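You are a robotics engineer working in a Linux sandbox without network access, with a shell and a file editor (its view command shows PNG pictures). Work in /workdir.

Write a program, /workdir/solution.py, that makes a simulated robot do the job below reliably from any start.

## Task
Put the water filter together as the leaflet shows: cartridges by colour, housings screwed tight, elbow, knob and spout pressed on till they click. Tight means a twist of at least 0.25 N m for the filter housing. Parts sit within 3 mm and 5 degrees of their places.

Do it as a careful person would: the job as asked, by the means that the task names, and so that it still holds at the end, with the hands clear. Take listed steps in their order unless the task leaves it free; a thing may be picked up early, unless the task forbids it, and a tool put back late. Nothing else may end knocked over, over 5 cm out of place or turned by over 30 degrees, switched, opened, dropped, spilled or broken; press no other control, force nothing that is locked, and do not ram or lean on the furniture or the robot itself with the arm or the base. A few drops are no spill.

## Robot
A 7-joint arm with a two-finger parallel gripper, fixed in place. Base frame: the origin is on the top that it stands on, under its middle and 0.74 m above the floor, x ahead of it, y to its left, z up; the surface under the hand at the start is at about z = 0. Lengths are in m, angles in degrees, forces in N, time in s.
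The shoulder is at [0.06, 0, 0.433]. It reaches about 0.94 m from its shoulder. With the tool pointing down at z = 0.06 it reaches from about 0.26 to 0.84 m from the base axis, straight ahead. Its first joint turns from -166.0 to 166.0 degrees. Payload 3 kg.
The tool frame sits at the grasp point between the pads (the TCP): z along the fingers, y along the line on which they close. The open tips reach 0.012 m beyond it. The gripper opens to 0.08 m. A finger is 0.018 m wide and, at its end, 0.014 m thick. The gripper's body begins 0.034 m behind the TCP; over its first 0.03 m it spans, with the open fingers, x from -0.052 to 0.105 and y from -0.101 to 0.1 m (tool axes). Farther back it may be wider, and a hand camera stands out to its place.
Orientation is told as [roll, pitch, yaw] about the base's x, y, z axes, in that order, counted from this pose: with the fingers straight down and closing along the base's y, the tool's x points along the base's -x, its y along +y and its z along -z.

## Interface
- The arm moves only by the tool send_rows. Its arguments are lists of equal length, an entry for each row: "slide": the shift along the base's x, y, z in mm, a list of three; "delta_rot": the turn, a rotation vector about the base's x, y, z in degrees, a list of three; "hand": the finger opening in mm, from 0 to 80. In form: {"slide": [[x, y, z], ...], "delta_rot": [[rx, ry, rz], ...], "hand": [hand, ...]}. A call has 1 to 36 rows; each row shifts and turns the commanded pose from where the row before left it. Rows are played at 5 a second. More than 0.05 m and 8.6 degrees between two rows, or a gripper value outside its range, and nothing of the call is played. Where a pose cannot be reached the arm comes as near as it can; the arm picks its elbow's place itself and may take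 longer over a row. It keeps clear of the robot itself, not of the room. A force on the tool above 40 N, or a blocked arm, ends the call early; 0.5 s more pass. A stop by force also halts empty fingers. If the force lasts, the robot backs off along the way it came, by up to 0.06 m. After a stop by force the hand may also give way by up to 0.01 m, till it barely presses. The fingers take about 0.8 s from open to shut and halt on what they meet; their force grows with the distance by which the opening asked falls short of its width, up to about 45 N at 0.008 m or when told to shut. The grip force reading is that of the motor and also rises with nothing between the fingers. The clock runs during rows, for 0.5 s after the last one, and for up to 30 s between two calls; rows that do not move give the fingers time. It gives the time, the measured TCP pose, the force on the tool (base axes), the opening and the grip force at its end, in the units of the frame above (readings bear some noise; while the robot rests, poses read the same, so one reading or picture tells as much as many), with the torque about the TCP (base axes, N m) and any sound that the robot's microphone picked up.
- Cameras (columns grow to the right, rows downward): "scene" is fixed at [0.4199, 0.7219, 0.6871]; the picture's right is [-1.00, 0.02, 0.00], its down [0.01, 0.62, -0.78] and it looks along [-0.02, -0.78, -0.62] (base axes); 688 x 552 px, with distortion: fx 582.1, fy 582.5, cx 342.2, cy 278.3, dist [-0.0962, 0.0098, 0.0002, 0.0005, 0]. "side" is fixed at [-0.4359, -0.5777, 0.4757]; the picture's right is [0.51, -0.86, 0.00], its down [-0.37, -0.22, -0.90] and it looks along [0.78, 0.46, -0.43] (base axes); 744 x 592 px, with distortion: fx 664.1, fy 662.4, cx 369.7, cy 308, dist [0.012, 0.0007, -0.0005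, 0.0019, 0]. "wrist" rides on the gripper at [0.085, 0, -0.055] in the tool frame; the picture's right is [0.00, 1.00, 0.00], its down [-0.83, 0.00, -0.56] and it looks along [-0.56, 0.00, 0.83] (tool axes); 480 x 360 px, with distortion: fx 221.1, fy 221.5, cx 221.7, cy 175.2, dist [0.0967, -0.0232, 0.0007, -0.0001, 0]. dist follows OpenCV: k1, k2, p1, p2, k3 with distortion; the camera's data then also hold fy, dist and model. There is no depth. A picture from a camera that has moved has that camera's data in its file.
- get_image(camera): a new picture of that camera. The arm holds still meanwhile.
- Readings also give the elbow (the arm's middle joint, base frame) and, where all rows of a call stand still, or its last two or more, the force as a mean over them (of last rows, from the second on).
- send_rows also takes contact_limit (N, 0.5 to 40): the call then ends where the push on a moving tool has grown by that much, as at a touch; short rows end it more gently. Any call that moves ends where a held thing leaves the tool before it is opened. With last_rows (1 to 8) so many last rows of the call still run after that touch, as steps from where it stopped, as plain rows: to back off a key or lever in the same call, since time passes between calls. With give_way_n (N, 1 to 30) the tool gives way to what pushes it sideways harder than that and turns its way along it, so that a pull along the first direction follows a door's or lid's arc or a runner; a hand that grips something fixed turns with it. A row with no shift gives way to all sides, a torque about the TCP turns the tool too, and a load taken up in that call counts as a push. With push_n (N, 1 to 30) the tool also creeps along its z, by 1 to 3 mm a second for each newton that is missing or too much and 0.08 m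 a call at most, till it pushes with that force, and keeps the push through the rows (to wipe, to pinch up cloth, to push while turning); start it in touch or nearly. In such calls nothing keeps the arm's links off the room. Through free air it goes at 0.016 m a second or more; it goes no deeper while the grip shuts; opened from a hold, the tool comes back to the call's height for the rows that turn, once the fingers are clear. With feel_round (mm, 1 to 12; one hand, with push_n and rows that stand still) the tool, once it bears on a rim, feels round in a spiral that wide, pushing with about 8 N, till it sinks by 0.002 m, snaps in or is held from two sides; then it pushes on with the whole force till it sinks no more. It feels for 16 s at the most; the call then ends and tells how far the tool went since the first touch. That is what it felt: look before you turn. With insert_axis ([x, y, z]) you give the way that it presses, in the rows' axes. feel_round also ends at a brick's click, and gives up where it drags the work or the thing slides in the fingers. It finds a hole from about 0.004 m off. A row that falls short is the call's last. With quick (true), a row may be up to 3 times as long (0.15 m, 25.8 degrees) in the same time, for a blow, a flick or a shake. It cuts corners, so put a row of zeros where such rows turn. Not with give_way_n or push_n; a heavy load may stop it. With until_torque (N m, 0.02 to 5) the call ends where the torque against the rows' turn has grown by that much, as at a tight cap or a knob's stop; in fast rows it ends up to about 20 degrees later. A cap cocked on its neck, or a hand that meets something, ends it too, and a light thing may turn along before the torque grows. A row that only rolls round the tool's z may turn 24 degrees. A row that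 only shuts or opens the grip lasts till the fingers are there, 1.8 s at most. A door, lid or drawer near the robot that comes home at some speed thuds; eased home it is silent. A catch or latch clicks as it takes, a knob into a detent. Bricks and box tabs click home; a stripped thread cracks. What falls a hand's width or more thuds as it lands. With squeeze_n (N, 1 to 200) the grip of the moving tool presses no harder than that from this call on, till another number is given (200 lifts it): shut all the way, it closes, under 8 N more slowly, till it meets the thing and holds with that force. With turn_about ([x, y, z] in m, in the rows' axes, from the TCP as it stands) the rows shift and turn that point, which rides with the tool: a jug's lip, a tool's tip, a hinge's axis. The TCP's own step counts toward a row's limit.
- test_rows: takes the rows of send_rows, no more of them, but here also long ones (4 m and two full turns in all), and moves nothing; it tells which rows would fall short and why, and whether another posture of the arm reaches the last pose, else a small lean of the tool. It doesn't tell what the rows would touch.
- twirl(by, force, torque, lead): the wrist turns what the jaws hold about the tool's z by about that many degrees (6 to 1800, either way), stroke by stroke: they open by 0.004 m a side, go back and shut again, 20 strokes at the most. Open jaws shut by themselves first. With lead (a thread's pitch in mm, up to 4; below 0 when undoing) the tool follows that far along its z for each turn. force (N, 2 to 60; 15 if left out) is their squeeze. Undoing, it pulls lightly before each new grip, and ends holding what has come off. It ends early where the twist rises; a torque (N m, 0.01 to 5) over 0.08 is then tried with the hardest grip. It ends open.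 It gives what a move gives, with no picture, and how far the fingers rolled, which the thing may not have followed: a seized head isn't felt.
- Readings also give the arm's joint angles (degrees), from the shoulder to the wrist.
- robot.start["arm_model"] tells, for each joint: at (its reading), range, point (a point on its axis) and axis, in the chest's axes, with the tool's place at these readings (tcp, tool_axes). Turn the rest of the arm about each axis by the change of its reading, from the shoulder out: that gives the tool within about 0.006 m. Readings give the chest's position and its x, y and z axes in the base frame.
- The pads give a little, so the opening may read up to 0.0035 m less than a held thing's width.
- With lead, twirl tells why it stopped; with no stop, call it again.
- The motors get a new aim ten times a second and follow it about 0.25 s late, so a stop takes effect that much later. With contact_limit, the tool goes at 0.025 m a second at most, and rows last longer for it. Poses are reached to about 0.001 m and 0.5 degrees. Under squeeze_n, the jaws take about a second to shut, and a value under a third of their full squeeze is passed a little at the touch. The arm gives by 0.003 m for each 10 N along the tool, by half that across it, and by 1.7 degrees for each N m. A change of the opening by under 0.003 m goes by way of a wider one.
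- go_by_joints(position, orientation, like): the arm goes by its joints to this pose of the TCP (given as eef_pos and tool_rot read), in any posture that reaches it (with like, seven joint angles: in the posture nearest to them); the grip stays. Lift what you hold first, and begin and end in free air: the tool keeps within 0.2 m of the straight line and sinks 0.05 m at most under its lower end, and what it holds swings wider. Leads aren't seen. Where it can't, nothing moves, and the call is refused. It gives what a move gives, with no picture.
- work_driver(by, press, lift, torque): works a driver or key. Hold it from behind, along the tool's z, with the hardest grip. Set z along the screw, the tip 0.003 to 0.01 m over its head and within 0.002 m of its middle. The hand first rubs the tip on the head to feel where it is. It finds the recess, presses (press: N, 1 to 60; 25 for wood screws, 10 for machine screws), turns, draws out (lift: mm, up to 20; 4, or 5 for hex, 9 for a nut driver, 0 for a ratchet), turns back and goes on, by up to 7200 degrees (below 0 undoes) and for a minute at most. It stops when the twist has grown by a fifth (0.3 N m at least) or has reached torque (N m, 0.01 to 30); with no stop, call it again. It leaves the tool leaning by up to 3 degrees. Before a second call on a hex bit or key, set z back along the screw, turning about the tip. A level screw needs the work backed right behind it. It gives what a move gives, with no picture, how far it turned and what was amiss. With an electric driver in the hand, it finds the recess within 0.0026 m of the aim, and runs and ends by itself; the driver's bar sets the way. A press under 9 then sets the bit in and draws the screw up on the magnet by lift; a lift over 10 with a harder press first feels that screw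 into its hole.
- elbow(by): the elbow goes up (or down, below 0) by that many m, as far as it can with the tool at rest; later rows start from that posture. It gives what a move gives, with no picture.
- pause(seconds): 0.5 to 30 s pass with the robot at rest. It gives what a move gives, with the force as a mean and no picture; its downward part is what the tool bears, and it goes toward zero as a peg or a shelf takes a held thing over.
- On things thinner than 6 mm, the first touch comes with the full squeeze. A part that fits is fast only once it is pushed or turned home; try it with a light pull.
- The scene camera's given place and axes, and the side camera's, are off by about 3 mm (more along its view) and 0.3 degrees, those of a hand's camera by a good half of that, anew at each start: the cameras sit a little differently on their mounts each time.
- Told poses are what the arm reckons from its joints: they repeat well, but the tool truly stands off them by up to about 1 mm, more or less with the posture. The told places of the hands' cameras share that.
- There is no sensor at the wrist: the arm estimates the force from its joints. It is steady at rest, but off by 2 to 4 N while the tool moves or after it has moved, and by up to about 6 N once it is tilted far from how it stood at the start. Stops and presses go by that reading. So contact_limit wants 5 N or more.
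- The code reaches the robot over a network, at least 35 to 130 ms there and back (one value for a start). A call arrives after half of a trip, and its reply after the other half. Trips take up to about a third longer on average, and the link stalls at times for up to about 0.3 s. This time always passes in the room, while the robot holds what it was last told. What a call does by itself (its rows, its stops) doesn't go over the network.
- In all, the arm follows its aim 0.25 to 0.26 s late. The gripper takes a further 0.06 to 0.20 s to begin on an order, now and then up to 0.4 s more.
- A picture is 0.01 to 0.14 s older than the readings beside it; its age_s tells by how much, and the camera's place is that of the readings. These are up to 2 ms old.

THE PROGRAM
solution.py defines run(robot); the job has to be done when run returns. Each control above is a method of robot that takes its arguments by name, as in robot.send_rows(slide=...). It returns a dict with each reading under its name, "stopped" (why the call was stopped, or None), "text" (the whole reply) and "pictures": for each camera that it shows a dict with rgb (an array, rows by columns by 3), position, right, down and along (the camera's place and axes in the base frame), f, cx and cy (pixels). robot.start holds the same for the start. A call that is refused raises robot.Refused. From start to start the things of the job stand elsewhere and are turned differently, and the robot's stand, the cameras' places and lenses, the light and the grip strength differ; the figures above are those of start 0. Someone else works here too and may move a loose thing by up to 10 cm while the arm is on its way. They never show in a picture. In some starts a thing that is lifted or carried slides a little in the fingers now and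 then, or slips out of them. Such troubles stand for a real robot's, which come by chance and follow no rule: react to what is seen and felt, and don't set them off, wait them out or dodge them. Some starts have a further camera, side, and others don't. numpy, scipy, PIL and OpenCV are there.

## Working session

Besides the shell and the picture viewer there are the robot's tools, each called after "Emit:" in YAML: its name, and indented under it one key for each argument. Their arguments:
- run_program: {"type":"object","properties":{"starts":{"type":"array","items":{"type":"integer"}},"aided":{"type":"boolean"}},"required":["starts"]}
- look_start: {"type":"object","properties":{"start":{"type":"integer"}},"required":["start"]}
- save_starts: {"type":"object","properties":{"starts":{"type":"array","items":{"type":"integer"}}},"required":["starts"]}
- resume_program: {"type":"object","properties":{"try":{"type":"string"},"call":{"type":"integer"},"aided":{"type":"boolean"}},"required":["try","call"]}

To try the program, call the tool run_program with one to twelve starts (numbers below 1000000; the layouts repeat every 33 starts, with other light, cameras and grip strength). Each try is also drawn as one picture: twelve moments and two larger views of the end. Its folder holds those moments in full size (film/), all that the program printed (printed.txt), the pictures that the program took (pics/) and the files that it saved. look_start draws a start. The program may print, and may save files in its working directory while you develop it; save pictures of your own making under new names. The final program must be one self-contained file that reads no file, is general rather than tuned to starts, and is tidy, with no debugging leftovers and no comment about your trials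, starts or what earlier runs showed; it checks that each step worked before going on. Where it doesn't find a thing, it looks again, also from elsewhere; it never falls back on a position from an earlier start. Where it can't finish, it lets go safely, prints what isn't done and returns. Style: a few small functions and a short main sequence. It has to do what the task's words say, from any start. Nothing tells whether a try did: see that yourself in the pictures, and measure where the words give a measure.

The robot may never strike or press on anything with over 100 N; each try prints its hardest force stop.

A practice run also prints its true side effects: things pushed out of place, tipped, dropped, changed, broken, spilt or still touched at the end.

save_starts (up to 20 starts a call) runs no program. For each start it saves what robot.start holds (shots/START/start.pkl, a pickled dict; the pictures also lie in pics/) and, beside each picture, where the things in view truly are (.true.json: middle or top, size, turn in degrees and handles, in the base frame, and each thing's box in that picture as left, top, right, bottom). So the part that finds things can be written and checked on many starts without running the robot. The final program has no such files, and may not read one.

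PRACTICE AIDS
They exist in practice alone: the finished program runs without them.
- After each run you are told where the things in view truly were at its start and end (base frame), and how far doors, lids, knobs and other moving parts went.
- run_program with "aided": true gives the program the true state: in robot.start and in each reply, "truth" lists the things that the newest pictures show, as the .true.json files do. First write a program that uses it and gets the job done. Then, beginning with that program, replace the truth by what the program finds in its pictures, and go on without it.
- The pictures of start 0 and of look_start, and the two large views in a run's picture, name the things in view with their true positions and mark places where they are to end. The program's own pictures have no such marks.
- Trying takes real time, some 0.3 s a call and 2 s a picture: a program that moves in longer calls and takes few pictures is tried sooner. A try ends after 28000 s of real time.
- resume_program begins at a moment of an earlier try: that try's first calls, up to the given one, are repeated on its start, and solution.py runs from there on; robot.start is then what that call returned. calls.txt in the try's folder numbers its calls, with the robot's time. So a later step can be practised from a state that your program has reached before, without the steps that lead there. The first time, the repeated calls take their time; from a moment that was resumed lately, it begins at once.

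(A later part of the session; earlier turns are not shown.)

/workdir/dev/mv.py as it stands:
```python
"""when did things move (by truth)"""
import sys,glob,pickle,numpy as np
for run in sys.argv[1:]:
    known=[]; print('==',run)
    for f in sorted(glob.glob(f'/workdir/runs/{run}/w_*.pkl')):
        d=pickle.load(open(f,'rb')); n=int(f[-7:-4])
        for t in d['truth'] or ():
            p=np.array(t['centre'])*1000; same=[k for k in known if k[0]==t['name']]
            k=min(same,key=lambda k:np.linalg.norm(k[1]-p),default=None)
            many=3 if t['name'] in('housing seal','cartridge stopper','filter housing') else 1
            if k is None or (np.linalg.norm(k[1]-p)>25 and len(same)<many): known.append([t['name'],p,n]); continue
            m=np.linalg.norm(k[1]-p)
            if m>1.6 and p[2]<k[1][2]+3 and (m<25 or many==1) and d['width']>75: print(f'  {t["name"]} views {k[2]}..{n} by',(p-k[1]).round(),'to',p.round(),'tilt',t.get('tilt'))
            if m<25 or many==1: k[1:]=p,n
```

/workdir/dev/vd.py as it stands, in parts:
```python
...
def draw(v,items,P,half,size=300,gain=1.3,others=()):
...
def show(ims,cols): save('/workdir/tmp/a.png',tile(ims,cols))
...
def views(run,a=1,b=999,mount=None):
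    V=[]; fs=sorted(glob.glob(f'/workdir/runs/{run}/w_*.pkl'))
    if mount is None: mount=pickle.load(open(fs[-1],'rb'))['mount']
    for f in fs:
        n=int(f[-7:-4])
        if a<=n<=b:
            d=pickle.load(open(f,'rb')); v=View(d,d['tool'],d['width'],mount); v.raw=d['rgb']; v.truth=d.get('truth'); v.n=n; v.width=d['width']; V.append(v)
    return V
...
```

Emit:
run_program:
  starts: [75,80,98,82,69,67,68,76]
  aided: true

```text
start 75: the program ran to its end; ended at 1288 s after 887 calls; force stops 1, the hardest at 40 N; side effects: none; picture: runs/021_start75/film.png
truly, at the start (base frame, m): filter base middle [0.212, 0.162, 0.032], turned -84.0 degrees; housing seal middle [0.174, -0.089, 0.018], turned -87.0 degrees; white sediment cartridge middle [0.334, 0.319, 0.048], turned 82.0 degrees; cartridge stopper middle [0.246, -0.218, 0.02], turned -125.0 degrees; housing seal middle [0.264, -0.085, 0.018], turned -87.0 degrees; black carbon cartridge middle [0.361, 0.241, 0.048], turned -147.0 degrees; cartridge stopper middle [0.305, -0.193, 0.02], turned -115.0 degrees; housing seal middle [0.354, -0.081, 0.018], turned -87.0 degrees; orange ceramic cartridge middle [0.171, 0.401, 0.048], turned 57.0 degrees; cartridge stopper middle [0.371, -0.317, 0.012], turned 37.0 degrees; inlet screen middle [0.282, -0.308, 0.014], turned -10.0 degrees; filter housing middle [0.037, 0.476, 0.065], turned 136.0 degrees; filter housing middle [0.186, 0.497, 0.065], turned -124.0 degrees; filter housing middle [0.407, 0.495, 0.065], turned 138.0 degrees; inlet elbow middle [0.172, -0.29, 0.014], turned -151.0 degrees; swan neck spout middle [0.374, -0.17, 0.102], turned -177.0 degrees
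truly, at the end (base frame, m): filter base middle [0.27, 0.2, 0.032], turned -54.0 degrees; housing seal middle [0.23, 0.278, 0.034], turned -80.0 degrees; white sediment cartridge middle [0.334, 0.319, 0.048], turned 82.0 degrees; cartridge stopper middle [0.246, -0.218, 0.02], turned -125.0 degrees; housing seal middle [0.282, 0.208, 0.034], turned -46.0 degrees; black carbon cartridge middle [0.361, 0.241, 0.048], turned -147.0 degrees; cartridge stopper middle [0.305, -0.193, 0.02], turned -115.0 degrees; housing seal middle [0.332, 0.139, 0.034], turned -140.0 degrees; orange ceramic cartridge middle [0.171, 0.401, 0.048], turned 57.0 degrees; cartridge stopper middle [0.371, -0.317, 0.012], turned 37.0 degrees; inlet screen middle [0.19, 0.327, 0.052], turned 129.0 degrees; filter housing middle [0.037, 0.476, 0.065], turned 136.0 degrees; filter housing middle [0.186, 0.497, 0.065], turned -124.0 degrees; filter housing middle [0.407, 0.495, 0.065], turned 138.0 degrees; inlet elbow middle [0.294, 0.44, 0.014], turned 1.0 degrees; swan neck spout middle [0.374, -0.17, 0.102], turned -177.0 degrees
Attempt 1: there is no room to work over the base.
Attempt 2: there is no room to work over the base.
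Attempt 3: there is no room to work over the base.
Attempt 1: there is no way to grip the elbow.
Attempt 2: there is no way to grip the elbow.
Attempt 3: the grip missed the elbow.
Attempt 4: the grip missed the elbow.
crash RuntimeError('dev stop')

start 80: the program ran to its end; ended at 673 s after 469 calls; force stops 0; side effects: none; picture: runs/021_start80/film.png
truly, at the start (base frame, m): filter base middle [0.234, 0.306, 0.032], turned 171.0 degrees; housing seal middle [0.2, 0.074, 0.018], turned -84.0 degrees; white sediment cartridge middle [0.329, 0.437, 0.048], turned 51.0 degrees; cartridge stopper middle [0.271, 0.005, 0.02], turned -59.0 degrees; housing seal middle [0.289, 0.083, 0.018], turned -84.0 degrees; black carbon cartridge middle [0.413, 0.439, 0.048], turned -94.0 degrees; cartridge stopper middle [0.552, 0.048, 0.012], turned 29.0 degrees; housing seal middle [0.379, 0.092, 0.018], turned -84.0 degrees; orange ceramic cartridge middle [0.126, 0.461, 0.048], turned -21.0 degrees; cartridge stopper middle [0.281, -0.205, 0.012], turned -2.0 degrees; inlet screen middle [0.475, -0.104, 0.014], turned -165.0 degrees; filter housing middle [0.133, 0.572, 0.065], turned -3.0 degrees; filter housing middle [0.284, 0.649, 0.065], turned 45.0 degrees; filter housing middle [0.421, 0.646, 0.065], turned 173.0 degrees; inlet elbow middle [0.309, -0.108, 0.014], turned 179.0 degrees; swan neck spout middle [0.403, 0.004, 0.102], turned -174.0 degrees
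truly, at the end (base frame, m): filter base middle [0.235, 0.305, 0.032], turned 170.0 degrees; housing seal middle [0.318, 0.276, 0.034], turned -63.0 degrees; white sediment cartridge middle [0.329, 0.437, 0.048], turned 51.0 degrees; cartridge stopper middle [0.271, 0.005, 0.02], turned -59.0 degrees; housing seal middle [0.233, 0.29, 0.034], turned -37.0 degrees; black carbon cartridge middle [0.413, 0.439, 0.048], turned -94.0 degrees; cartridge stopper middle [0.552, 0.048, 0.012], turned 29.0 degrees; housing seal middle [0.148, 0.305, 0.034], turned -46.0 degrees; orange ceramic cartridge middle [0.126, 0.461, 0.048], turned -21.0 degrees; inlet screen middle [0.38, 0.268, 0.052], turned -157.0 degrees; filter housing middle [0.133, 0.572, 0.065], turned -3.0 degrees; filter housing middle [0.284, 0.649, 0.065], turned 45.0 degrees; filter housing middle [0.421, 0.646, 0.065], turned 173.0 degrees; inlet elbow middle [0.379, 0.259, 0.063], turned 171.0 degrees; swan neck spout middle [0.09, 0.344, 0.123], turned 169.0 degrees; flow knob middle [0.093, 0.363, 0.046], turned 95.0 degrees
Attempt 1: the screen is not where it was.
The filter is put together.

start 98: the program did not end by itself; ended at 36 s after 36 calls; force stops 0; side effects: none; picture: runs/021_start98/film.png
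truly, at the start (base frame, m): filter base middle [0.312, 0.153, 0.032], turned -75.0 degrees; housing seal middle [0.171, -0.096, 0.018], turned -89.0 degrees; white sediment cartridge middle [0.264, 0.4, 0.048], turned -140.0 degrees; cartridge stopper middle [0.074, -0.31, 0.012], turned -146.0 degrees; housing seal middle [0.261, -0.095, 0.018], turned -89.0 degrees; black carbon cartridge middle [0.411, 0.423, 0.048], turned 86.0 degrees; cartridge stopper middle [0.31, -0.192, 0.02], turned 36.0 degrees; housing seal middle [0.351, -0.093, 0.018], turned -89.0 degrees; orange ceramic cartridge middle [0.085, 0.277, 0.048], turned -103.0 degrees; cartridge stopper middle [0.497, -0.14, 0.012], turned -148.0 degrees; inlet screen middle [0.49, -0.3, 0.014], turned -111.0 degrees; filter housing middle [0.089, 0.446, 0.065], turned -23.0 degrees; filter housing middle [0.3, 0.482, 0.065], turned 112.0 degrees; filter housing middle [0.449, 0.511, 0.065], turned 14.0 degrees; inlet elbow middle [0.301, -0.282, 0.014], turned -35.0 degrees; swan neck spout middle [0.367, -0.183, 0.102], turned -179.0 degrees
truly, at the end (base frame, m): filter base middle [0.312, 0.153, 0.032], turned -75.0 degrees; housing seal middle [0.171, -0.096, 0.018], turned -89.0 degrees; white sediment cartridge middle [0.264, 0.4, 0.048], turned -140.0 degrees; cartridge stopper middle [0.074, -0.31, 0.012], turned -146.0 degrees; housing seal middle [0.261, -0.095, 0.018], turned -89.0 degrees; black carbon cartridge middle [0.411, 0.423, 0.048], turned 86.0 degrees; cartridge stopper middle [0.31, -0.192, 0.02], turned 36.0 degrees; housing seal middle [0.351, -0.093, 0.018], turned -89.0 degrees; orange ceramic cartridge middle [0.085, 0.277, 0.048], turned -103.0 degrees; inlet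 screen middle [0.49, -0.3, 0.014], turned -111.0 degrees; filter housing middle [0.089, 0.446, 0.065], turned -23.0 degrees; filter housing middle [0.3, 0.482, 0.065], turned 112.0 degrees; filter housing middle [0.449, 0.511, 0.065], turned 14.0 degrees; inlet elbow middle [0.301, -0.282, 0.014], turned -35.0 degrees; swan neck spout middle [0.367, -0.183, 0.102], turned -179.0 degrees; flow knob middle [0.312, -0.303, 0.01], turned -28.0 degrees

start 82: the program ran to its end; ended at 1312 s after 857 calls; force stops 0; side effects: none; picture: runs/021_start82/film.png
truly, at the start (base frame, m): filter base middle [0.289, 0.265, 0.032], turned 3.0 degrees; housing seal middle [0.23, -0.046, 0.018], turned -82.0 degrees; white sediment cartridge middle [0.424, 0.447, 0.048], turned 130.0 degrees; cartridge stopper middle [0.269, -0.276, 0.012], turned 71.0 degrees; housing seal middle [0.319, -0.034, 0.018], turned -82.0 degrees; black carbon cartridge middle [0.352, 0.395, 0.048], turned 37.0 degrees; cartridge stopper middle [0.34, 0.124, 0.012], turned -149.0 degrees; housing seal middle [0.408, -0.022, 0.018], turned -82.0 degrees; orange ceramic cartridge middle [0.11, 0.45, 0.048], turned 43.0 degrees; cartridge stopper middle [0.509, -0.175, 0.012], turned 165.0 degrees; inlet screen middle [0.27, -0.153, 0.017], turned 145.0 degrees; filter housing middle [0.24, 0.48, 0.065], turned -65.0 degrees; filter housing middle [0.249, 0.588, 0.065], turned -102.0 degrees; filter housing middle [0.338, 0.551, 0.065], turned 107.0 degrees; inlet elbow middle [0.108, -0.173, 0.018], turned 142.0 degrees; swan neck spout middle [0.435, -0.11, 0.102], turned -172.0 degrees
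truly, at the end (base frame, m): filter base middle [0.289, 0.265, 0.032], turned 3.0 degrees; housing seal middle [0.23, -0.046, 0.018], turned -82.0 degrees; white sediment cartridge middle [0.424, 0.447, 0.048], turned 130.0 degrees; cartridge stopper middle [0.269, -0.276, 0.012], turned 71.0 degrees; housing seal middle [0.319, -0.034, 0.018], turned -82.0 degrees; black carbon cartridge middle [0.352, 0.395, 0.048], turned 37.0 degrees; cartridge stopper middle [0.34, 0.124, 0.012], turned -149.0 degrees; housing seal middle [0.408, -0.022, 0.018], turned -82.0 degrees; orange ceramic cartridge middle [0.11, 0.45, 0.048], turned 43.0 degrees; cartridge stopper middle [0.509, -0.175, 0.012], turned 165.0 degrees; inlet screen middle [0.27, -0.153, 0.017], turned 145.0 degrees; filter housing middle [0.24, 0.48, 0.065], turned -65.0 degrees; filter housing middle [0.249, 0.588, 0.065], turned -102.0 degrees; filter housing middle [0.338, 0.551, 0.065], turned 107.0 degrees; inlet elbow middle [0.108, -0.173, 0.018], turned 142.0 degrees; swan neck spout middle [0.435, -0.11, 0.102], turned -172.0 degrees
Attempt 1: the base is not where it was.
Attempt 2: the base is not where it was.
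Attempt 3: the base is not where it was.
Attempt 4: the base is not where it was.
Attempt 5: the base is not where it was.
Attempt 6: the base is not where it was.
Attempt 7: the base is not where it was.
crash RuntimeError('dev stop')

start 69: the program ran to its end; ended at 651 s after 427 calls; force stops 0; side effects: none; picture: runs/021_start69/film.png
truly, at the start (base frame, m): filter base middle [0.24, 0.243, 0.032], turned -89.0 degrees; housing seal middle [0.175, -0.002, 0.018], turned -90.0 degrees; white sediment cartridge middle [0.25, 0.5, 0.048], turned 147.0 degrees; cartridge stopper middle [0.41, 0.119, 0.012], turned 91.0 degrees; housing seal middle [0.265, -0.002, 0.018], turned -90.0 degrees; black carbon cartridge middle [0.388, 0.412, 0.048], turned 43.0 degrees; cartridge stopper middle [0.447, -0.09, 0.012], turned 74.0 degrees; housing seal middle [0.355, -0.002, 0.018], turned -90.0 degrees; orange ceramic cartridge middle [-0.006, 0.397, 0.048], turned 15.0 degrees; cartridge stopper middle [0.349, 0.15, 0.012], turned -27.0 degrees; filter housing middle [0.125, 0.626, 0.065], turned -105.0 degrees; filter housing middle [0.152, 0.47, 0.065], turned -91.0 degrees; filter housing middle [0.416, 0.536, 0.065], turned -46.0 degrees; inlet elbow middle [0.262, -0.147, 0.026], turned 147.0 degrees; swan neck spout middle [0.37, -0.092, 0.102], turned 180.0 degrees; flow knob middle [0.38, -0.232, 0.01], turned 146.0 degrees
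truly, at the end (base frame, m): filter base middle [0.209, 0.332, 0.032], turned -59.0 degrees; housing seal middle [0.175, -0.002, 0.018], turned -90.0 degrees; white sediment cartridge middle [0.25, 0.5, 0.048], turned 147.0 degrees; cartridge stopper middle [0.41, 0.119, 0.012], turned 91.0 degrees; housing seal middle [0.265, -0.002, 0.018], turned -90.0 degrees; black carbon cartridge middle [0.388, 0.412, 0.048], turned 43.0 degrees; cartridge stopper middle [0.447, -0.09, 0.012], turned 74.0 degrees; housing seal middle [0.355, -0.002, 0.018], turned -90.0 degrees; orange ceramic cartridge middle [-0.006, 0.397, 0.048], turned 15.0 degrees; cartridge stopper middle [0.349, 0.15, 0.012], turned -27.0 degrees; inlet screen middle [-0.007, -0.159, 0.014], turned 91.0 degrees; filter housing middle [0.125, 0.626, 0.065], turned -105.0 degrees; filter housing middle [0.04, 0.521, 0.065], turned -83.0 degrees; filter housing middle [0.416, 0.536, 0.065], turned -46.0 degrees; inlet elbow middle [0.262, -0.147, 0.026], turned 147.0 degrees; swan neck spout middle [0.37, -0.092, 0.102], turned 180.0 degrees
Attempt 1: there is no way to grip the seal.
Attempt 2: there is no way to grip the seal.
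Attempt 3: there is no way to grip the seal.
Attempt 4: there is no way to grip the seal.
Attempt 5: there is no way to grip the seal.
Attempt 6: there is no way to grip the seal.
Attempt 7: there is no way to grip the seal.
crash RuntimeError('dev stop')

start 67: the program ran to its end; ended at 571 s after 392 calls; force stops 0; side effects: none; picture: runs/021_start67/film.png
truly, at the start (base frame, m): filter base middle [0.4, -0.191, 0.032], turned 46.0 degrees; housing seal middle [0.037, -0.222, 0.018], turned -138.0 degrees; white sediment cartridge middle [0.608, -0.033, 0.048], turned 156.0 degrees; cartridge stopper middle [0.247, -0.393, 0.012], turned -5.0 degrees; housing seal middle [0.097, -0.289, 0.018], turned -138.0 degrees; black carbon cartridge middle [0.633, 0.058, 0.048], turned -162.0 degrees; cartridge stopper middle [0.246, -0.573, 0.012], turned 1.0 degrees; housing seal middle [0.156, -0.357, 0.018], turned -138.0 degrees; orange ceramic cartridge middle [0.376, 0.097, 0.048], turned -55.0 degrees; cartridge stopper middle [0.017, -0.558, 0.012], turned -143.0 degrees; inlet screen middle [0.27, -0.12, 0.014], turned -92.0 degrees; filter housing middle [0.429, 0.255, 0.065], turned -166.0 degrees; filter housing middle [0.528, 0.112, 0.065], turned -107.0 degrees; filter housing middle [0.711, 0.015, 0.065], turned 128.0 degrees; inlet elbow middle [-0.044, -0.472, 0.018], turned 50.0 degrees; swan neck spout middle [0.099, -0.428, 0.102], turned 131.0 degrees
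truly, at the end (base frame, m): filter base middle [0.4, -0.19, 0.032], turned 46.0 degrees; housing seal middle [0.331, -0.242, 0.034], turned -110.0 degrees; white sediment cartridge middle [0.608, -0.033, 0.048], turned 156.0 degrees; cartridge stopper middle [0.247, -0.393, 0.012], turned -5.0 degrees; housing seal middle [0.39, -0.181, 0.034], turned -94.0 degrees; black carbon cartridge middle [0.633, 0.058, 0.048], turned -162.0 degrees; cartridge stopper middle [0.246, -0.573, 0.012], turned 1.0 degrees; housing seal middle [0.449, -0.118, 0.034], turned -137.0 degrees; orange ceramic cartridge middle [0.376, 0.097, 0.048], turned -55.0 degrees; cartridge stopper middle [0.017, -0.558, 0.012], turned -143.0 degrees; inlet screen middle [0.287, -0.291, 0.052], turned -136.0 degrees; filter housing middle [0.429, 0.255, 0.065], turned -166.0 degrees; filter housing middle [0.528, 0.112, 0.065], turned -107.0 degrees; filter housing middle [0.711, 0.015, 0.065], turned 128.0 degrees; inlet elbow middle [0.281, -0.284, 0.063], turned 47.0 degrees; swan neck spout middle [0.517, -0.093, 0.122], turned 48.0 degrees
Attempt 1: the spout does not sit right.
crash IndexError('list index out of range')

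start 68: the program ran to its end; ended at 598 s after 440 calls; force stops 1, the hardest at 40 N; side effects: none; picture: runs/021_start68/film.png
truly, at the start (base frame, m): filter base middle [0.336, -0.047, 0.032], turned -127.0 degrees; housing seal middle [0.122, -0.196, 0.018], turned -135.0 degrees; white sediment cartridge middle [0.546, -0.077, 0.048], turned -122.0 degrees; cartridge stopper middle [0.318, -0.485, 0.012], turned 34.0 degrees; housing seal middle [0.186, -0.26, 0.018], turned -135.0 degrees; black carbon cartridge middle [0.642, 0.035, 0.048], turned -141.0 degrees; cartridge stopper middle [0.435, -0.116, 0.012], turned -164.0 degrees; housing seal middle [0.25, -0.323, 0.018], turned -135.0 degrees; orange ceramic cartridge middle [0.471, 0.233, 0.048], turned -111.0 degrees; cartridge stopper middle [0.096, -0.373, 0.02], turned 28.0 degrees; inlet screen middle [-0.033, -0.389, 0.014], turned 112.0 degrees; filter housing middle [0.575, 0.258, 0.065], turned 38.0 degrees; filter housing middle [0.618, 0.131, 0.065], turned -158.0 degrees; filter housing middle [0.721, 0.074, 0.065], turned 141.0 degrees; inlet elbow middle [-0.005, -0.303, 0.025], turned -32.0 degrees; swan neck spout middle [0.196, -0.398, 0.102], turned 135.0 degrees
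truly, at the end (base frame, m): filter base middle [0.358, -0.043, 0.032], turned -112.0 degrees; housing seal middle [0.403, 0.031, 0.034], turned -70.0 degrees; white sediment cartridge middle [0.546, -0.077, 0.048], turned -122.0 degrees; cartridge stopper middle [0.318, -0.485, 0.012], turned 34.0 degrees; housing seal middle [0.371, -0.048, 0.034], turned -86.0 degrees; black carbon cartridge middle [0.642, 0.035, 0.048], turned -141.0 degrees; cartridge stopper middle [0.435, -0.116, 0.012], turned -164.0 degrees; housing seal middle [0.339, -0.127, 0.034], turned -127.0 degrees; orange ceramic cartridge middle [0.471, 0.233, 0.048], turned -111.0 degrees; cartridge stopper middle [0.096, -0.373, 0.02], turned 28.0 degrees; inlet screen middle [0.425, 0.092, 0.052], turned -141.0 degrees; filter housing middle [0.575, 0.258, 0.065], turned 38.0 degrees; filter housing middle [0.618, 0.131, 0.065], turned -158.0 degrees; filter housing middle [0.721, 0.074, 0.065], turned 141.0 degrees; inlet elbow middle [0.433, 0.089, 0.063], turned -110.0 degrees; swan neck spout middle [0.288, -0.177, 0.123], turned -111.0 degrees
Attempt 1: the elbow is not where it was.
The filter is put together.

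start 76: the program ran to its end; ended at 933 s after 662 calls; force stops 2, the hardest at 40 N; side effects: filter board is still touched; picture: runs/021_start76/film.png
truly, at the start (base frame, m): filter base middle [0.309, 0.133, 0.032], turned -92.0 degrees; housing seal middle [0.146, -0.156, 0.018], turned -91.0 degrees; white sediment cartridge middle [0.239, 0.375, 0.048], turned 72.0 degrees; cartridge stopper middle [0.443, -0.047, 0.012], turned 155.0 degrees; housing seal middle [0.236, -0.157, 0.018], turned -91.0 degrees; black carbon cartridge middle [0.542, 0.364, 0.048], turned 105.0 degrees; cartridge stopper middle [0.409, -0.332, 0.012], turned -5.0 degrees; housing seal middle [0.326, -0.159, 0.018], turned -91.0 degrees; orange ceramic cartridge middle [0.104, 0.362, 0.048], turned 85.0 degrees; cartridge stopper middle [0.416, 0.167, 0.012], turned -23.0 degrees; inlet screen middle [0.113, -0.294, 0.022], turned 62.0 degrees; filter housing middle [0.162, 0.489, 0.065], turned -105.0 degrees; filter housing middle [0.396, 0.405, 0.065], turned 178.0 degrees; filter housing middle [0.465, 0.5, 0.065], turned 85.0 degrees; inlet elbow middle [0.209, -0.323, 0.024], turned 2.0 degrees; swan neck spout middle [0.34, -0.25, 0.102], turned 179.0 degrees
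truly, at the end (base frame, m): filter base middle [0.311, 0.164, 0.032], turned -69.0 degrees; housing seal middle [0.294, 0.249, 0.034], turned -35.0 degrees; white sediment cartridge middle [0.239, 0.375, 0.048], turned 72.0 degrees; cartridge stopper middle [0.443, -0.047, 0.012], turned 155.0 degrees; housing seal middle [0.324, 0.168, 0.034], turned -62.0 degrees; black carbon cartridge middle [0.542, 0.364, 0.048], turned 105.0 degrees; cartridge stopper middle [0.409, -0.332, 0.012], turned -5.0 degrees; housing seal middle [0.354, 0.088, 0.034], turned -106.0 degrees; orange ceramic cartridge middle [0.104, 0.362, 0.048], turned 85.0 degrees; cartridge stopper middle [0.416, 0.167, 0.012], turned -23.0 degrees; inlet screen middle [0.269, 0.308, 0.052], turned 20.0 degrees; filter housing middle [0.162, 0.489, 0.065], turned -105.0 degrees; filter housing middle [0.396, 0.405, 0.065], turned 178.0 degrees; filter housing middle [0.465, 0.5, 0.065], turned 85.0 degrees; inlet elbow middle [0.277, 0.311, 0.063], turned -70.0 degrees; swan neck spout middle [0.319, -0.262, 0.103], turned -129.0 degrees
Attempt 1: the seal can't be set down in this grip.
Attempt 1: the seal is not where it was.
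Attempt 2: something is in the fingers' way.
Attempt 1: the screen is not where it was.
Attempt 2: the grip missed the screen.
Attempt 1: the elbow is not where it was.
Attempt 2: the elbow is not where it was.
crash RuntimeError('dev stop')
```

```bash
cd /workdir && tail -3 runs/021_start98/log.txt | cut -c1-200; cat runs/021_start98/printed.txt | tail -3; dmesg 2>/dev/null | tail -3; echo; grep -E ">>|TROUBLE|mount" runs/021_start82/log.txt | head -14 | cut -c1-170; echo; tail -42 runs/021_start67/log.txt | cut -c1-175 | grep -v "view\|refit_base\|refit_held"
```

```text
  35.7 >> turned_about base    -> <base 311.2 154.5 0.0 lean 0.0 yaw -75.3 L0.59> (2s)
  35.7 >> turned_about base    -> <base 311.8 154.5 0.0 lean 0.0 yaw -75.2 L0.64> (1s)
  35.7 >> find_base   -> <base 311.8 154.5 0.0 lean 0.0 yaw -75.2 L0.64> (4s)

  37.4 >> turned_about base    -> <base 289.6 264.7 0.0 lean 0.0 yaw 3.4 L0.61> (1s)
  37.4 >> turned_about base    -> <base 289.6 264.4 0.0 lean 0.0 yaw 3.4 L0.61> (1s)
  37.4 >> find_base   -> <base 289.6 264.4 0.0 lean 0.0 yaw 3.4 L0.61> (4s)
  37.4 >> find_leaflet  -> <leaflet 507.9 161.1 0.0 lean 30.0 yaw -2.6 L0.57> (2s)
  37.4 >> turned_about mat    -> <mat 319.4 -33.6 -0.0 lean 0.0 yaw -82.5 L0.52> (1s)
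  37.4 >> find_wall  <mat 319.4 -33.6 -0.0 lean 0.0 yaw -82.5 L0.52>  -> <wall 684.2 14.7 -0.0 lean 0.0 yaw -82.5 L0.35> (0s)
  72.6 >> calibrate   ->  (3s)
  72.6 mount 1.25 -0.69 -1.23 -0.17 -0.05 0.03
  81.0 >> scrutinise  <spout 440.5 -146.8 14.0 lean 1.9 yaw -264.1 L0.42> -> <spout 439.8 -146.7 14.8 lean 1.7 yaw -262.2 L0.49>  (1s)
 100.0 >> scrutinise  <stopper 340.6 124.7 0.0 lean 0.0 yaw -5.0 L0.62> -> <stopper 340.7 124.3 -0.0 lean 0.0 yaw 10.7 L0.63>  (1s)
 109.3 >> scrutinise  <stopper 509.8 -174.7 0.0 lean 0.0 yaw -3.3 L0.61> -> <stopper 510.0 -175.4 0.0 lean 0.0 yaw 0.2 L0.63>  (1s)
 114.1 >> scrutinise  <stopper 269.5 -276.0 0.0 lean 0.0 yaw -9.7 L0.59> -> <stopper 269.7 -276.9 0.0 lean 0.0 yaw -12.9 L0.64>  (1s)
 125.1 >> scrutinise  <knob 321.7 -161.9 8.0 lean 0.0 yaw -5.1 L0.72> -> <knob 320.9 -162.3 8.0 lean 0.0 yaw 0.2 L0.68>  (1s)
 135.1 >> scrutinise  <screen 273.8 -150.2 0.0 lean 0.0 yaw -0.4 L0.38> -> <screen 258.1 -160.7 13.7 lean 74.0 yaw 34.5 L0.31>  (1s)

 550.9 #378 send 0.0 0.0 0.0 n1 | p 488.1 -66.3 264.1 r -0 -2 -44 F 0 -0 -0 w 80.0
 552.7 #379 go_b dq 1 | p 503.6 -88.8 239.9 r 0 9 -20 F -0 -0 -1 w 80.0
 554.7 #381 go_b dq 0 | p 495.0 -73.4 476.9 r 6 10 -16 F 1 -1 -0 w 80.0
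 557.2 #382 go_b dq 6 | p 530.0 -113.0 349.6 r -1 4 59 F -1 -1 0 w 80.0
 559.7 #383 go_b dq 2 | p 526.9 -102.7 239.6 r 0 9 140 F 0 0 0 w 80.0
 559.7    base 400.0 -191.0 -0.3 lean 0.0 yaw 46.3
 559.7 >> scrutinise  <spout 489.7 -68.0 32.4 lean 0.1 yaw -43.9 L0.00> -> <spout 491.9 -70.6 34.9 lean 0.1 yaw -42.8 L0.36>  (1s)
 559.7 >> is_seated  <spout 491.9 -70.6 34.9 lean 0.1 yaw -42.8 L0.00> 150.0 20.0 36.0 lean 0.0 yaw -90.0 -> False (0s)
 559.7 TROUBLE the spout does not sit right
 561.2 #385 send 0.0 0.0 0.0 n1 | p 526.9 -102.7 239.7 r 0 9 140 F 0 -0 -0 w 80.0
 562.0 #386 send 0.0 0.0 0.0 n1 | p 526.9 -102.7 239.7 r 0 9 140 F 0 0 -0 w 80.0
 562.0 >> back_off  ->  (0s)
 563.6 #387 go_b dq 2 | p 492.2 -244.8 258.7 r 0 -4 80 F 0 -0 -1 w 80.0
 567.7 #389 go_b dq 4 | p 434.3 -64.7 286.1 r 0 9 -20 F 1 -1 0 w 80.0
 571.1 #391 go_b dq 4 | p 544.8 53.7 258.2 r 0 -4 -100 F -0 -1 0 w 80.0
 571.1 Traceback (most recent call last):
  File "solution.py", line 72, in run
    try: exec('S.STEPS[:]=S.STEPS[:3]+S.STEPS[12:]\nS.run(R)\n',dict(S.__dict__,S=S,R=R,st=st,robot=robot,pickle=pickle))
         ~~~~^^^^^^^^^^^^^^^^^^^^^^^^^^^^^^^^^^^^^^^^^^^^^^^^^^^^^^^^^^^^^^^^^^^^^^^^^^^^^^^^^^^^^^^^^^^^^^^^^^^^^^^^^^^^
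  File "<string>", line 2, in <module>
  File "sol.py", line 1485, in run
  File "sol.py", line 1471, in achieve
  File "solution.py", line 56, in g
    t=time.process_time(); r=fn(*a,**k); log('>>',name,*map(show,a),'->',show(r),'(%.0fs)'%(time.process_time()-t))
                             ~~^^^^^^^^
  File "sol.py", line 1072, in find_again
  File "solution.py", line 56, in g
    t=time.process_time(); r=fn(*a,**k); log('>>',name,*map(show,a),'->',show(r),'(%.0fs)'%(time.process_time()-t))
                             ~~^^^^^^^^
  File "sol.py", line 1031, in find_parts
  File "sol.py", line 652, in find_spout
  File "sol.py", line 557, in climb
  File "sol.py", line 446, in refine
IndexError: list index out of range

 571.1 real time 880 cpu 71
```

```bash
cd /workdir && grep -E ">> scr|TROUBLE|find_parts" runs/021_start82/log.txt | sed -n 6,22p | cut -c1-170; echo; grep -B3 "TROUBLE" runs/021_start75/log.txt | grep -v "view\|refit" | cut -c1-190 | tail -32; grep ">> \(repo\|plan_grip\|scrutinise\)  <elbow" runs/021_start75/log.txt | cut -c1-200 | head
```

```text
 135.1 >> scrutinise  <screen 273.8 -150.2 0.0 lean 0.0 yaw -0.4 L0.38> -> <screen 258.1 -160.7 13.7 lean 74.0 yaw 34.5 L0.31>  (1s)
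 140.9 >> scrutinise  <screen 368.7 -456.8 17.5 lean 66.0 yaw -211.8 L0.36> -> <screen 354.9 -427.2 25.5 lean 66.0 yaw -98.8 L0.20>  (1s)
 146.1 TROUBLE the base is not where it was
 196.8 >> scrutinise  <spout 439.8 -146.7 14.8 lean 1.7 yaw -262.2 L0.45> -> <spout 442.3 -145.5 14.3 lean 1.5 yaw -264.1 L0.48>  (1s)
 205.3 >> scrutinise  <seal 319.7 -33.8 16.0 lean 0.0 yaw -1.9 L0.72> -> <seal 320.8 -34.2 16.0 lean 0.0 yaw -7.8 L0.61>  (1s)
 209.7 >> scrutinise  <seal 408.9 -22.4 16.0 lean 0.0 yaw -2.8 L0.72> -> <seal 409.3 -22.5 16.0 lean 0.0 yaw 7.3 L0.62>  (1s)
 213.7 >> scrutinise  <seal 408.9 -22.4 16.0 lean 0.0 yaw 3.5 L0.72> -> <seal 409.3 -22.5 16.0 lean 0.0 yaw 9.2 L0.64>  (1s)
 219.8 >> scrutinise  <seal 319.5 -33.8 14.0 lean 0.9 yaw 0.1 L0.45> -> <seal 320.4 -34.5 16.0 lean 0.0 yaw 6.5 L0.67>  (1s)
 224.5 >> scrutinise  <seal 230.4 -45.5 16.0 lean 0.0 yaw 8.0 L0.45> -> <seal 231.2 -46.8 16.0 lean 0.0 yaw 8.5 L0.65>  (1s)
 239.1 >> scrutinise  <orange cartridge 111.0 450.4 0.0 lean 0.0 yaw -11.8 L0.80> -> <orange cartridge 111.1 450.8 0.0 lean 0.0 yaw -3.4 L0.79>  (1s)
 247.2 >> scrutinise  <black cartridge 352.1 394.8 0.0 lean 0.0 yaw -9.8 L0.88> -> <black cartridge 352.4 394.7 0.0 lean 0.0 yaw 8.8 L0.86>  (1s)
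 256.5 >> scrutinise  <white cartridge 424.3 447.0 0.0 lean 0.0 yaw 7.7 L0.61> -> <white cartridge 424.0 447.0 0.0 lean 0.0 yaw 4.9 L0.45>  (1s)
 269.4 >> scrutinise  <housing 339.7 551.3 -1.7 lean 0.0 yaw 2.5 L0.57> -> <housing 338.9 551.2 -1.7 lean 0.0 yaw 1.3 L0.64>  (1s)
 274.8 >> scrutinise  <housing 240.5 480.8 -1.7 lean 0.0 yaw 6.3 L0.56> -> <housing 240.1 480.7 -1.7 lean 0.0 yaw -10.3 L0.57>  (1s)
 280.6 >> scrutinise  <housing 249.7 588.7 -1.7 lean 0.0 yaw 9.4 L0.54> -> <housing 249.2 588.5 -1.7 lean 0.0 yaw 10.3 L0.58>  (1s)
 297.7 >> scrutinise  <stopper 509.6 -174.9 0.0 lean 0.0 yaw -5.1 L0.60> -> <stopper 510.1 -175.4 0.0 lean 0.0 yaw 14.7 L0.63>  (1s)
 304.1 >> scrutinise  <stopper 269.4 -276.1 -0.0 lean 0.0 yaw -11.3 L0.60> -> <stopper 269.4 -276.7 0.0 lean 0.0 yaw -4.3 L0.65>  (1s)

 336.4 >> scrutinise  <seal 281.1 209.2 41.2 lean 15.0 yaw 0.2 L0.78> -> <seal 281.7 209.7 43.2 lean 15.0 yaw 5.2 L0.77>  (1s)
 336.4 >> is_seated  <seal 281.7 209.7 43.2 lean 15.0 yaw 5.2 L0.78> 0.0 14.0 32.0 lean 0.0 yaw 0.0 -> False (0s)
 337.9 #235 send 0.0 0.0 0.0 n1 | p 287.5 248.5 159.8 r -0 -4 -100 F -2 -1 1 w 63.0
 337.9 TROUBLE there is no room to work over the base
--
 356.0 >> scrutinise  <seal 281.7 209.1 42.2 lean 15.0 yaw 4.2 L0.78> -> <seal 281.9 209.6 43.2 lean 15.0 yaw 5.6 L0.77>  (1s)
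 356.0 >> is_seated  <seal 281.9 209.6 43.2 lean 15.0 yaw 5.6 L0.78> 0.0 14.0 32.0 lean 0.0 yaw 0.0 -> False (0s)
 357.6 #254 send 0.0 0.0 0.0 n1 | p 288.4 249.1 160.8 r -0 -4 -100 F -0 -2 -0 w 63.0
 357.6 TROUBLE there is no room to work over the base
--
 804.0 >> scrutinise  <elbow 275.7 441.6 15.7 lean 89.9 yaw 41.0 L0.00> -> <elbow 274.8 439.5 16.0 lean 90.0 yaw 42.7 L0.54>  (1s)
 804.0 >> plan_grip  <elbow 274.8 439.5 16.0 lean 90.0 yaw 42.7 L0.00>  ->  (1s)
 804.0 TROUBLE there is no way to grip the elbow
--
 909.4 >> scrutinise  <elbow 276.2 441.4 17.5 lean 90.0 yaw 41.5 L0.00> -> <elbow 276.3 440.9 16.0 lean 90.0 yaw 42.5 L0.55>  (1s)
 909.4 >> plan_grip  <elbow 276.3 440.9 16.0 lean 90.0 yaw 42.5 L0.00>  ->  (1s)
 909.4 TROUBLE there is no way to grip the elbow
--
 985.8 #694 send 0.3 -0.2 -25.0 n7 | p 301.1 445.8 14.9 r -0 0 165 F -0 -0 1 w 57.0
 987.1 #695 send 0.0 0.0 0.0 n1 | p 301.1 445.8 14.9 r -0 0 165 F -1 -0 1 w 14.1
 988.7 #696 send 0.0 0.0 0.0 n1 | p 301.1 445.7 14.9 r -0 0 165 F -2 -1 1 w 57.6
 988.7 TROUBLE the grip missed the elbow
--
1191.6 #825 send -0.2 -0.4 -25.9 n7 | p 287.4 433.2 14.8 r -0 -0 135 F -1 -2 1 w 64.6
1193.1 #826 send 0.0 0.0 0.0 n1 | p 287.3 433.2 14.7 r -0 -0 135 F -1 -2 0 w 14.7
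1194.3 #827 send 0.0 0.0 0.0 n1 | p 287.3 433.2 14.7 r -0 -0 135 F -1 -2 0 w 63.8
1194.3 TROUBLE the grip missed the elbow
--
1285.8 #885 send 0.5 -0.0 -25.3 n7 | p 300.3 440.6 15.2 r -0 -0 -0 F -1 -1 -1 w 55.7
1286.8 #886 send 0.0 0.0 0.0 n1 | p 300.5 440.5 15.1 r 0 0 -0 F 0 -2 -3 w 35.5
1287.8 #887 send 0.0 0.0 0.0 n1 | p 300.5 440.4 15.1 r 0 0 -0 F 0 -2 -3 w 55.7
1287.8 TROUBLE the grip missed the elbow
 541.1 >> scrutinise  <elbow 170.7 -270.5 16.0 lean 90.0 yaw -60.9 L0.63> -> <elbow 171.7 -270.0 16.0 lean 90.0 yaw -61.2 L0.58>  (1s)
 720.8 >> scrutinise  <elbow 171.7 -270.0 16.0 lean 90.0 yaw -61.2 L0.58> -> <elbow 171.6 -270.0 16.0 lean 90.0 yaw -61.3 L0.59>  (1s)
 720.8 >> plan_grip  <elbow 171.6 -270.0 16.0 lean 90.0 yaw -61.3 L0.58>  ->  (2s)
 720.8 >> plan_grip  <elbow 171.6 -270.0 16.0 lean 90.0 yaw -61.3 L0.58>  ->  (2s)
 720.8 >> plan_grip  <elbow 171.6 -270.0 16.0 lean 90.0 yaw -61.3 L0.58>  ->  (3s)
 720.8 >> plan_grip  <elbow 171.6 -270.0 16.0 lean 90.0 yaw -61.3 L0.58>  -> -0.8 -2.9 11.5 lean 100.0 yaw 75.0 31.60 -67.4 19.0 -0.3 160.3 -5.4 10.6 -1.0 (2s)
 768.9 >> scrutinise  <elbow 275.8 441.2 15.6 lean 90.2 yaw 42.0 L0.00> -> <elbow 273.8 439.3 16.0 lean 90.0 yaw 41.3 L0.54>  (1s)
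 768.9 >> plan_grip  <elbow 273.8 439.3 16.0 lean 90.0 yaw 41.3 L0.00>  ->  (1s)
 768.9 >> plan_grip  <elbow 273.8 439.3 16.0 lean 90.0 yaw 41.3 L0.00>  ->  (1s)
 768.9 >> plan_grip  <elbow 273.8 439.3 16.0 lean 90.0 yaw 41.3 L0.00>  ->  (1s)
```

```bash
cd /workdir && grep -B4 "TROUBLE" runs/021_start76/log.txt | grep -v "refit" | cut -c1-190; tail -20 runs/021_start76/log.txt | head -3 | cut -c1-200;  grep -B4 "TROUBLE" runs/021_start{68,80}/log.txt | cut -d/ -f3- | cut -c1-190
```

```text
 286.5 #182 send 0.0 0.0 0.0 n1 | p 241.2 -132.1 26.7 r -0 -20 172 F -1 -1 1 w 5.6
 287.3 #183 send 0.0 0.0 12.0 n1 | p 241.1 -131.9 39.1 r -0 -20 172 F -1 -0 0 w 5.6
 289.1 #184 send 23.6 -4.1 65.4 n6 | p 264.1 -136.0 105.2 r -0 -20 172 F 1 -1 2 w 5.6
 289.1 >> pick  <seal 236.4 -158.1 16.1 lean 0.0 yaw -8.7 L0.71> 1.0 26.2 11.7 lean 20.0 yaw -180.0 4.60 -31.2 14.9 -2.5 165.7 -24.0 19.2 -181.0  ->  (0s)
 289.1 TROUBLE the seal can't be set down in this grip
--
 426.0 #289 go_b dq 0 | p 377.9 -123.8 92.9 r 0 40 10 F -2 -0 -0 w 15.8
 426.0 #291 view 74
 427.4 #292 send -37.9 -6.9 -45.2 n3 | p 340.2 -131.3 48.0 r 0 40 10 F 0 0 -1 w 15.8
 427.4 #293 view 75
 427.4 TROUBLE the seal is not where it was
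--
 482.1 #329 view 83
 483.5 #330 send -38.2 -3.3 -45.4 n3 | p 345.7 -143.7 47.4 r 0 40 5 F -2 -1 0 w 15.2
 483.5 #331 view 84
 485.7 #332 send -16.4 -1.0 -19.0 n7 | p 335.0 -143.5 35.6 r 0 40 5 F 0 -2 3 w 15.2 stopped in row 7: F changed by as much as was asked; the commanded pose now lies on the row's line, as far
 485.7 TROUBLE something is in the fingers' way
--
 569.9 #391 view 98
 572.1 #392 go_b dq 1 | p 74.4 -308.5 138.9 r 0 -4 20 F -1 1 -0 w 79.9
 572.1 #393 view 99
 572.1 >> scrutinise  <screen 112.4 -294.7 8.0 lean 0.0 yaw 9.3 L0.70> -> <screen 116.6 -307.6 8.0 lean 0.0 yaw -4.6 L-0.23>  (1s)
 572.1 TROUBLE the screen is not where it was
--
 600.3 #417 view 108
 602.5 #418 send 10.2 8.8 -20.5 n7 | p 121.9 -318.4 26.1 r -9 32 -155 F 1 0 1 w 23.1
 603.5 #419 send 0.0 0.0 0.0 n1 | p 121.8 -318.3 26.0 r -9 31 -155 F 2 1 0 w 0.0
 604.5 #420 send 0.0 0.0 0.0 n1 | p 121.8 -318.3 26.0 r -9 31 -155 F 1 0 0 w 23.1
 604.5 TROUBLE the grip missed the screen
--
 721.6 #507 go_b dq 2 | p 210.8 -404.7 252.3 r -4 13 -4 F 1 -1 -2 w 79.5
 724.2 #508 go_b dq 1 | p 215.4 -303.4 146.3 r -0 9 -120 F 1 1 -0 w 79.5
 724.2 #509 view 131
 724.2 >> scrutinise  <elbow 209.1 -326.7 2.3 lean 16.5 yaw -268.3 L0.60> -> <elbow 210.9 -332.7 8.0 lean 0.0 yaw 89.2 L0.25>  (1s)
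 724.2 TROUBLE the elbow is not where it was
--
 803.4 #559 go_b dq 3 | p 447.1 -162.9 113.3 r 0 10 95 F 0 0 0 w 60.1
 803.4 #561 view 145
 804.9 #562 send 0.4 -9.7 -59.1 n3 | p 446.8 -171.4 54.0 r -0 10 94 F -1 1 -0 w 60.1
 804.9 #563 view 146
 804.9 TROUBLE the elbow is not where it was
--
 929.5 #659 view 168
 931.1 #660 send 14.8 5.3 -58.1 n4 | p 257.2 -248.9 51.2 r 0 -15 17 F 1 -2 -0 w 38.3
 931.1 #661 view 169
 933.2 #662 send 6.3 1.9 -25.2 n7 | p 261.3 -248.2 34.4 r 0 -15 17 F 0 0 1 w 38.3 stopped in row 7: F changed by as much as was asked; the commanded pose now lies on the row's line, as far a
 933.2 TROUBLE something is in the fingers' way
         ~~~~^^^^^^^^^^^^^^^^^^^^^^^^^^^^^^^^^^^^^^^^^^^^^^^^^^^^^^^^^^^^^^^^^^^^^^^^^^^^^^^^^^^^^^^^^^^^^^^^^^^^^^^^^^^^
  File "<string>", line 2, in <module>
  File "sol.py", line 1485, in run
log.txt- 416.5 #296 go_b dq 2 | p -24.5 -326.2 112.2 r -1 14 -137 F 1 2 2 w 42.9
log.txt- 416.5 #298 view 79
log.txt- 417.9 #299 send 9.1 10.1 -58.2 n3 | p -15.4 -316.9 54.0 r -1 13 -137 F 1 0 3 w 42.9
log.txt- 417.9 #300 view 80
log.txt: 417.9 TROUBLE the elbow is not where it was
--
log.txt- 374.0 #255 go_b dq 2 | p 500.4 -120.5 114.5 r 0 -20 146 F 2 -2 0 w 23.0
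log.txt- 374.0 #257 view 71
log.txt- 375.8 #258 send -17.4 11.2 -57.2 n4 | p 482.2 -109.4 56.8 r -0 -20 146 F 1 0 0 w 23.0
log.txt- 375.8 #259 view 72
log.txt: 375.8 TROUBLE the screen is not where it was
```

```bash
cd /workdir/dev && python3 mv.py 021_start{68,76,80,75} | grep -v "seal.* -[12][0-9]\.\]"; cat > q1.py <<'E'
from vd import *
ims=[]
for run,ns,P in(('021_start76',(74,75,83,84),(330,-160,18)),('021_start76',(98,99,107,108),(115,-300,18)),('021_start76',(130,131,168,169),None),('021_start68',(79,80),(-5,-303,20)),('021_start80',(71,72),(475,-104,14))):
    for n in ns:
        v=views(run,n,n)[0]; Q=P or ((209,-323,20) if n<150 else (261,-248,20))
        ims.append(draw(v,[],Q,75,250,1.3))
show(ims,4)
E
python3 q1.py
```

```text
== 021_start68
  filter base views 36..37 by [22.  3.  0.] to [358. -44.  32.] tilt 0
  inlet screen views 74..75 by [  0.   0. -27.] to [425.  92.  52.] tilt 0
  inlet elbow views 91..92 by [  2.   1. -37.] to [434.  89.  63.] tilt 0
  swan neck spout views 108..109 by [ -3.   0. -30.] to [ 288. -177.  123.] tilt 0
== 021_start76
  filter base views 36..37 by [ 2. 31.  0.] to [311. 164.  32.] tilt 0
  inlet screen views 108..109 by [ 18. -25.  -8.] to [ 155. -332.   10.] tilt 71
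  inlet screen views 121..122 by [  3.  -3. -30.] to [ 461. -180.   14.] tilt 0
  inlet screen views 127..128 by [  0.   2. -26.] to [269. 309.  52.] tilt 0
  inlet elbow views 142..143 by [ -2.   1. -36.] to [ 448. -177.   18.] tilt 0
  inlet elbow views 163..164 by [  1.  -1. -19.] to [277. 311.  63.] tilt 0
== 021_start80
  inlet screen views 85..86 by [  0.   1. -29.] to [380. 268.  52.] tilt 0
  inlet elbow views 93..94 by [  1.   0. -36.] to [ 418. -150.   18.] tilt 0
  inlet elbow views 99..100 by [  1.   0. -33.] to [380. 259.  63.] tilt 0
  swan neck spout views 116..117 by [  0.   0. -31.] to [ 90. 344. 123.] tilt 0
== 021_start75
  filter base views 36..37 by [58. 39.  0.] to [270. 201.  32.] tilt 0
  inlet screen views 145..146 by [  0.   1. -29.] to [190. 327.  52.] tilt 0
  inlet elbow views 153..154 by [  0.   0. -36.] to [294. 445.  14.] tilt 90
  inlet elbow views 159..160 by [ -2.   0. -35.] to [295. 446.  14.] tilt 90
  inlet elbow views 172..173 by [  0.  -1. -35.] to [295. 445.  14.] tilt 90
  inlet elbow views 178..179 by [ -1.   1. -34.] to [296. 447.  14.] tilt 90
  inlet elbow views 191..192 by [ -2.  -2. -35.] to [295. 444.  14.] tilt 90
  inlet elbow views 195..196 by [-12.  -5.   0.] to [283. 439.  14.] tilt 90
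  inlet elbow views 245..246 by [-20.  13.   0.] to [263. 452.  14.] tilt 90
  inlet elbow views 256..257 by [  1.   2. -32.] to [294. 441.  14.] tilt 90
```

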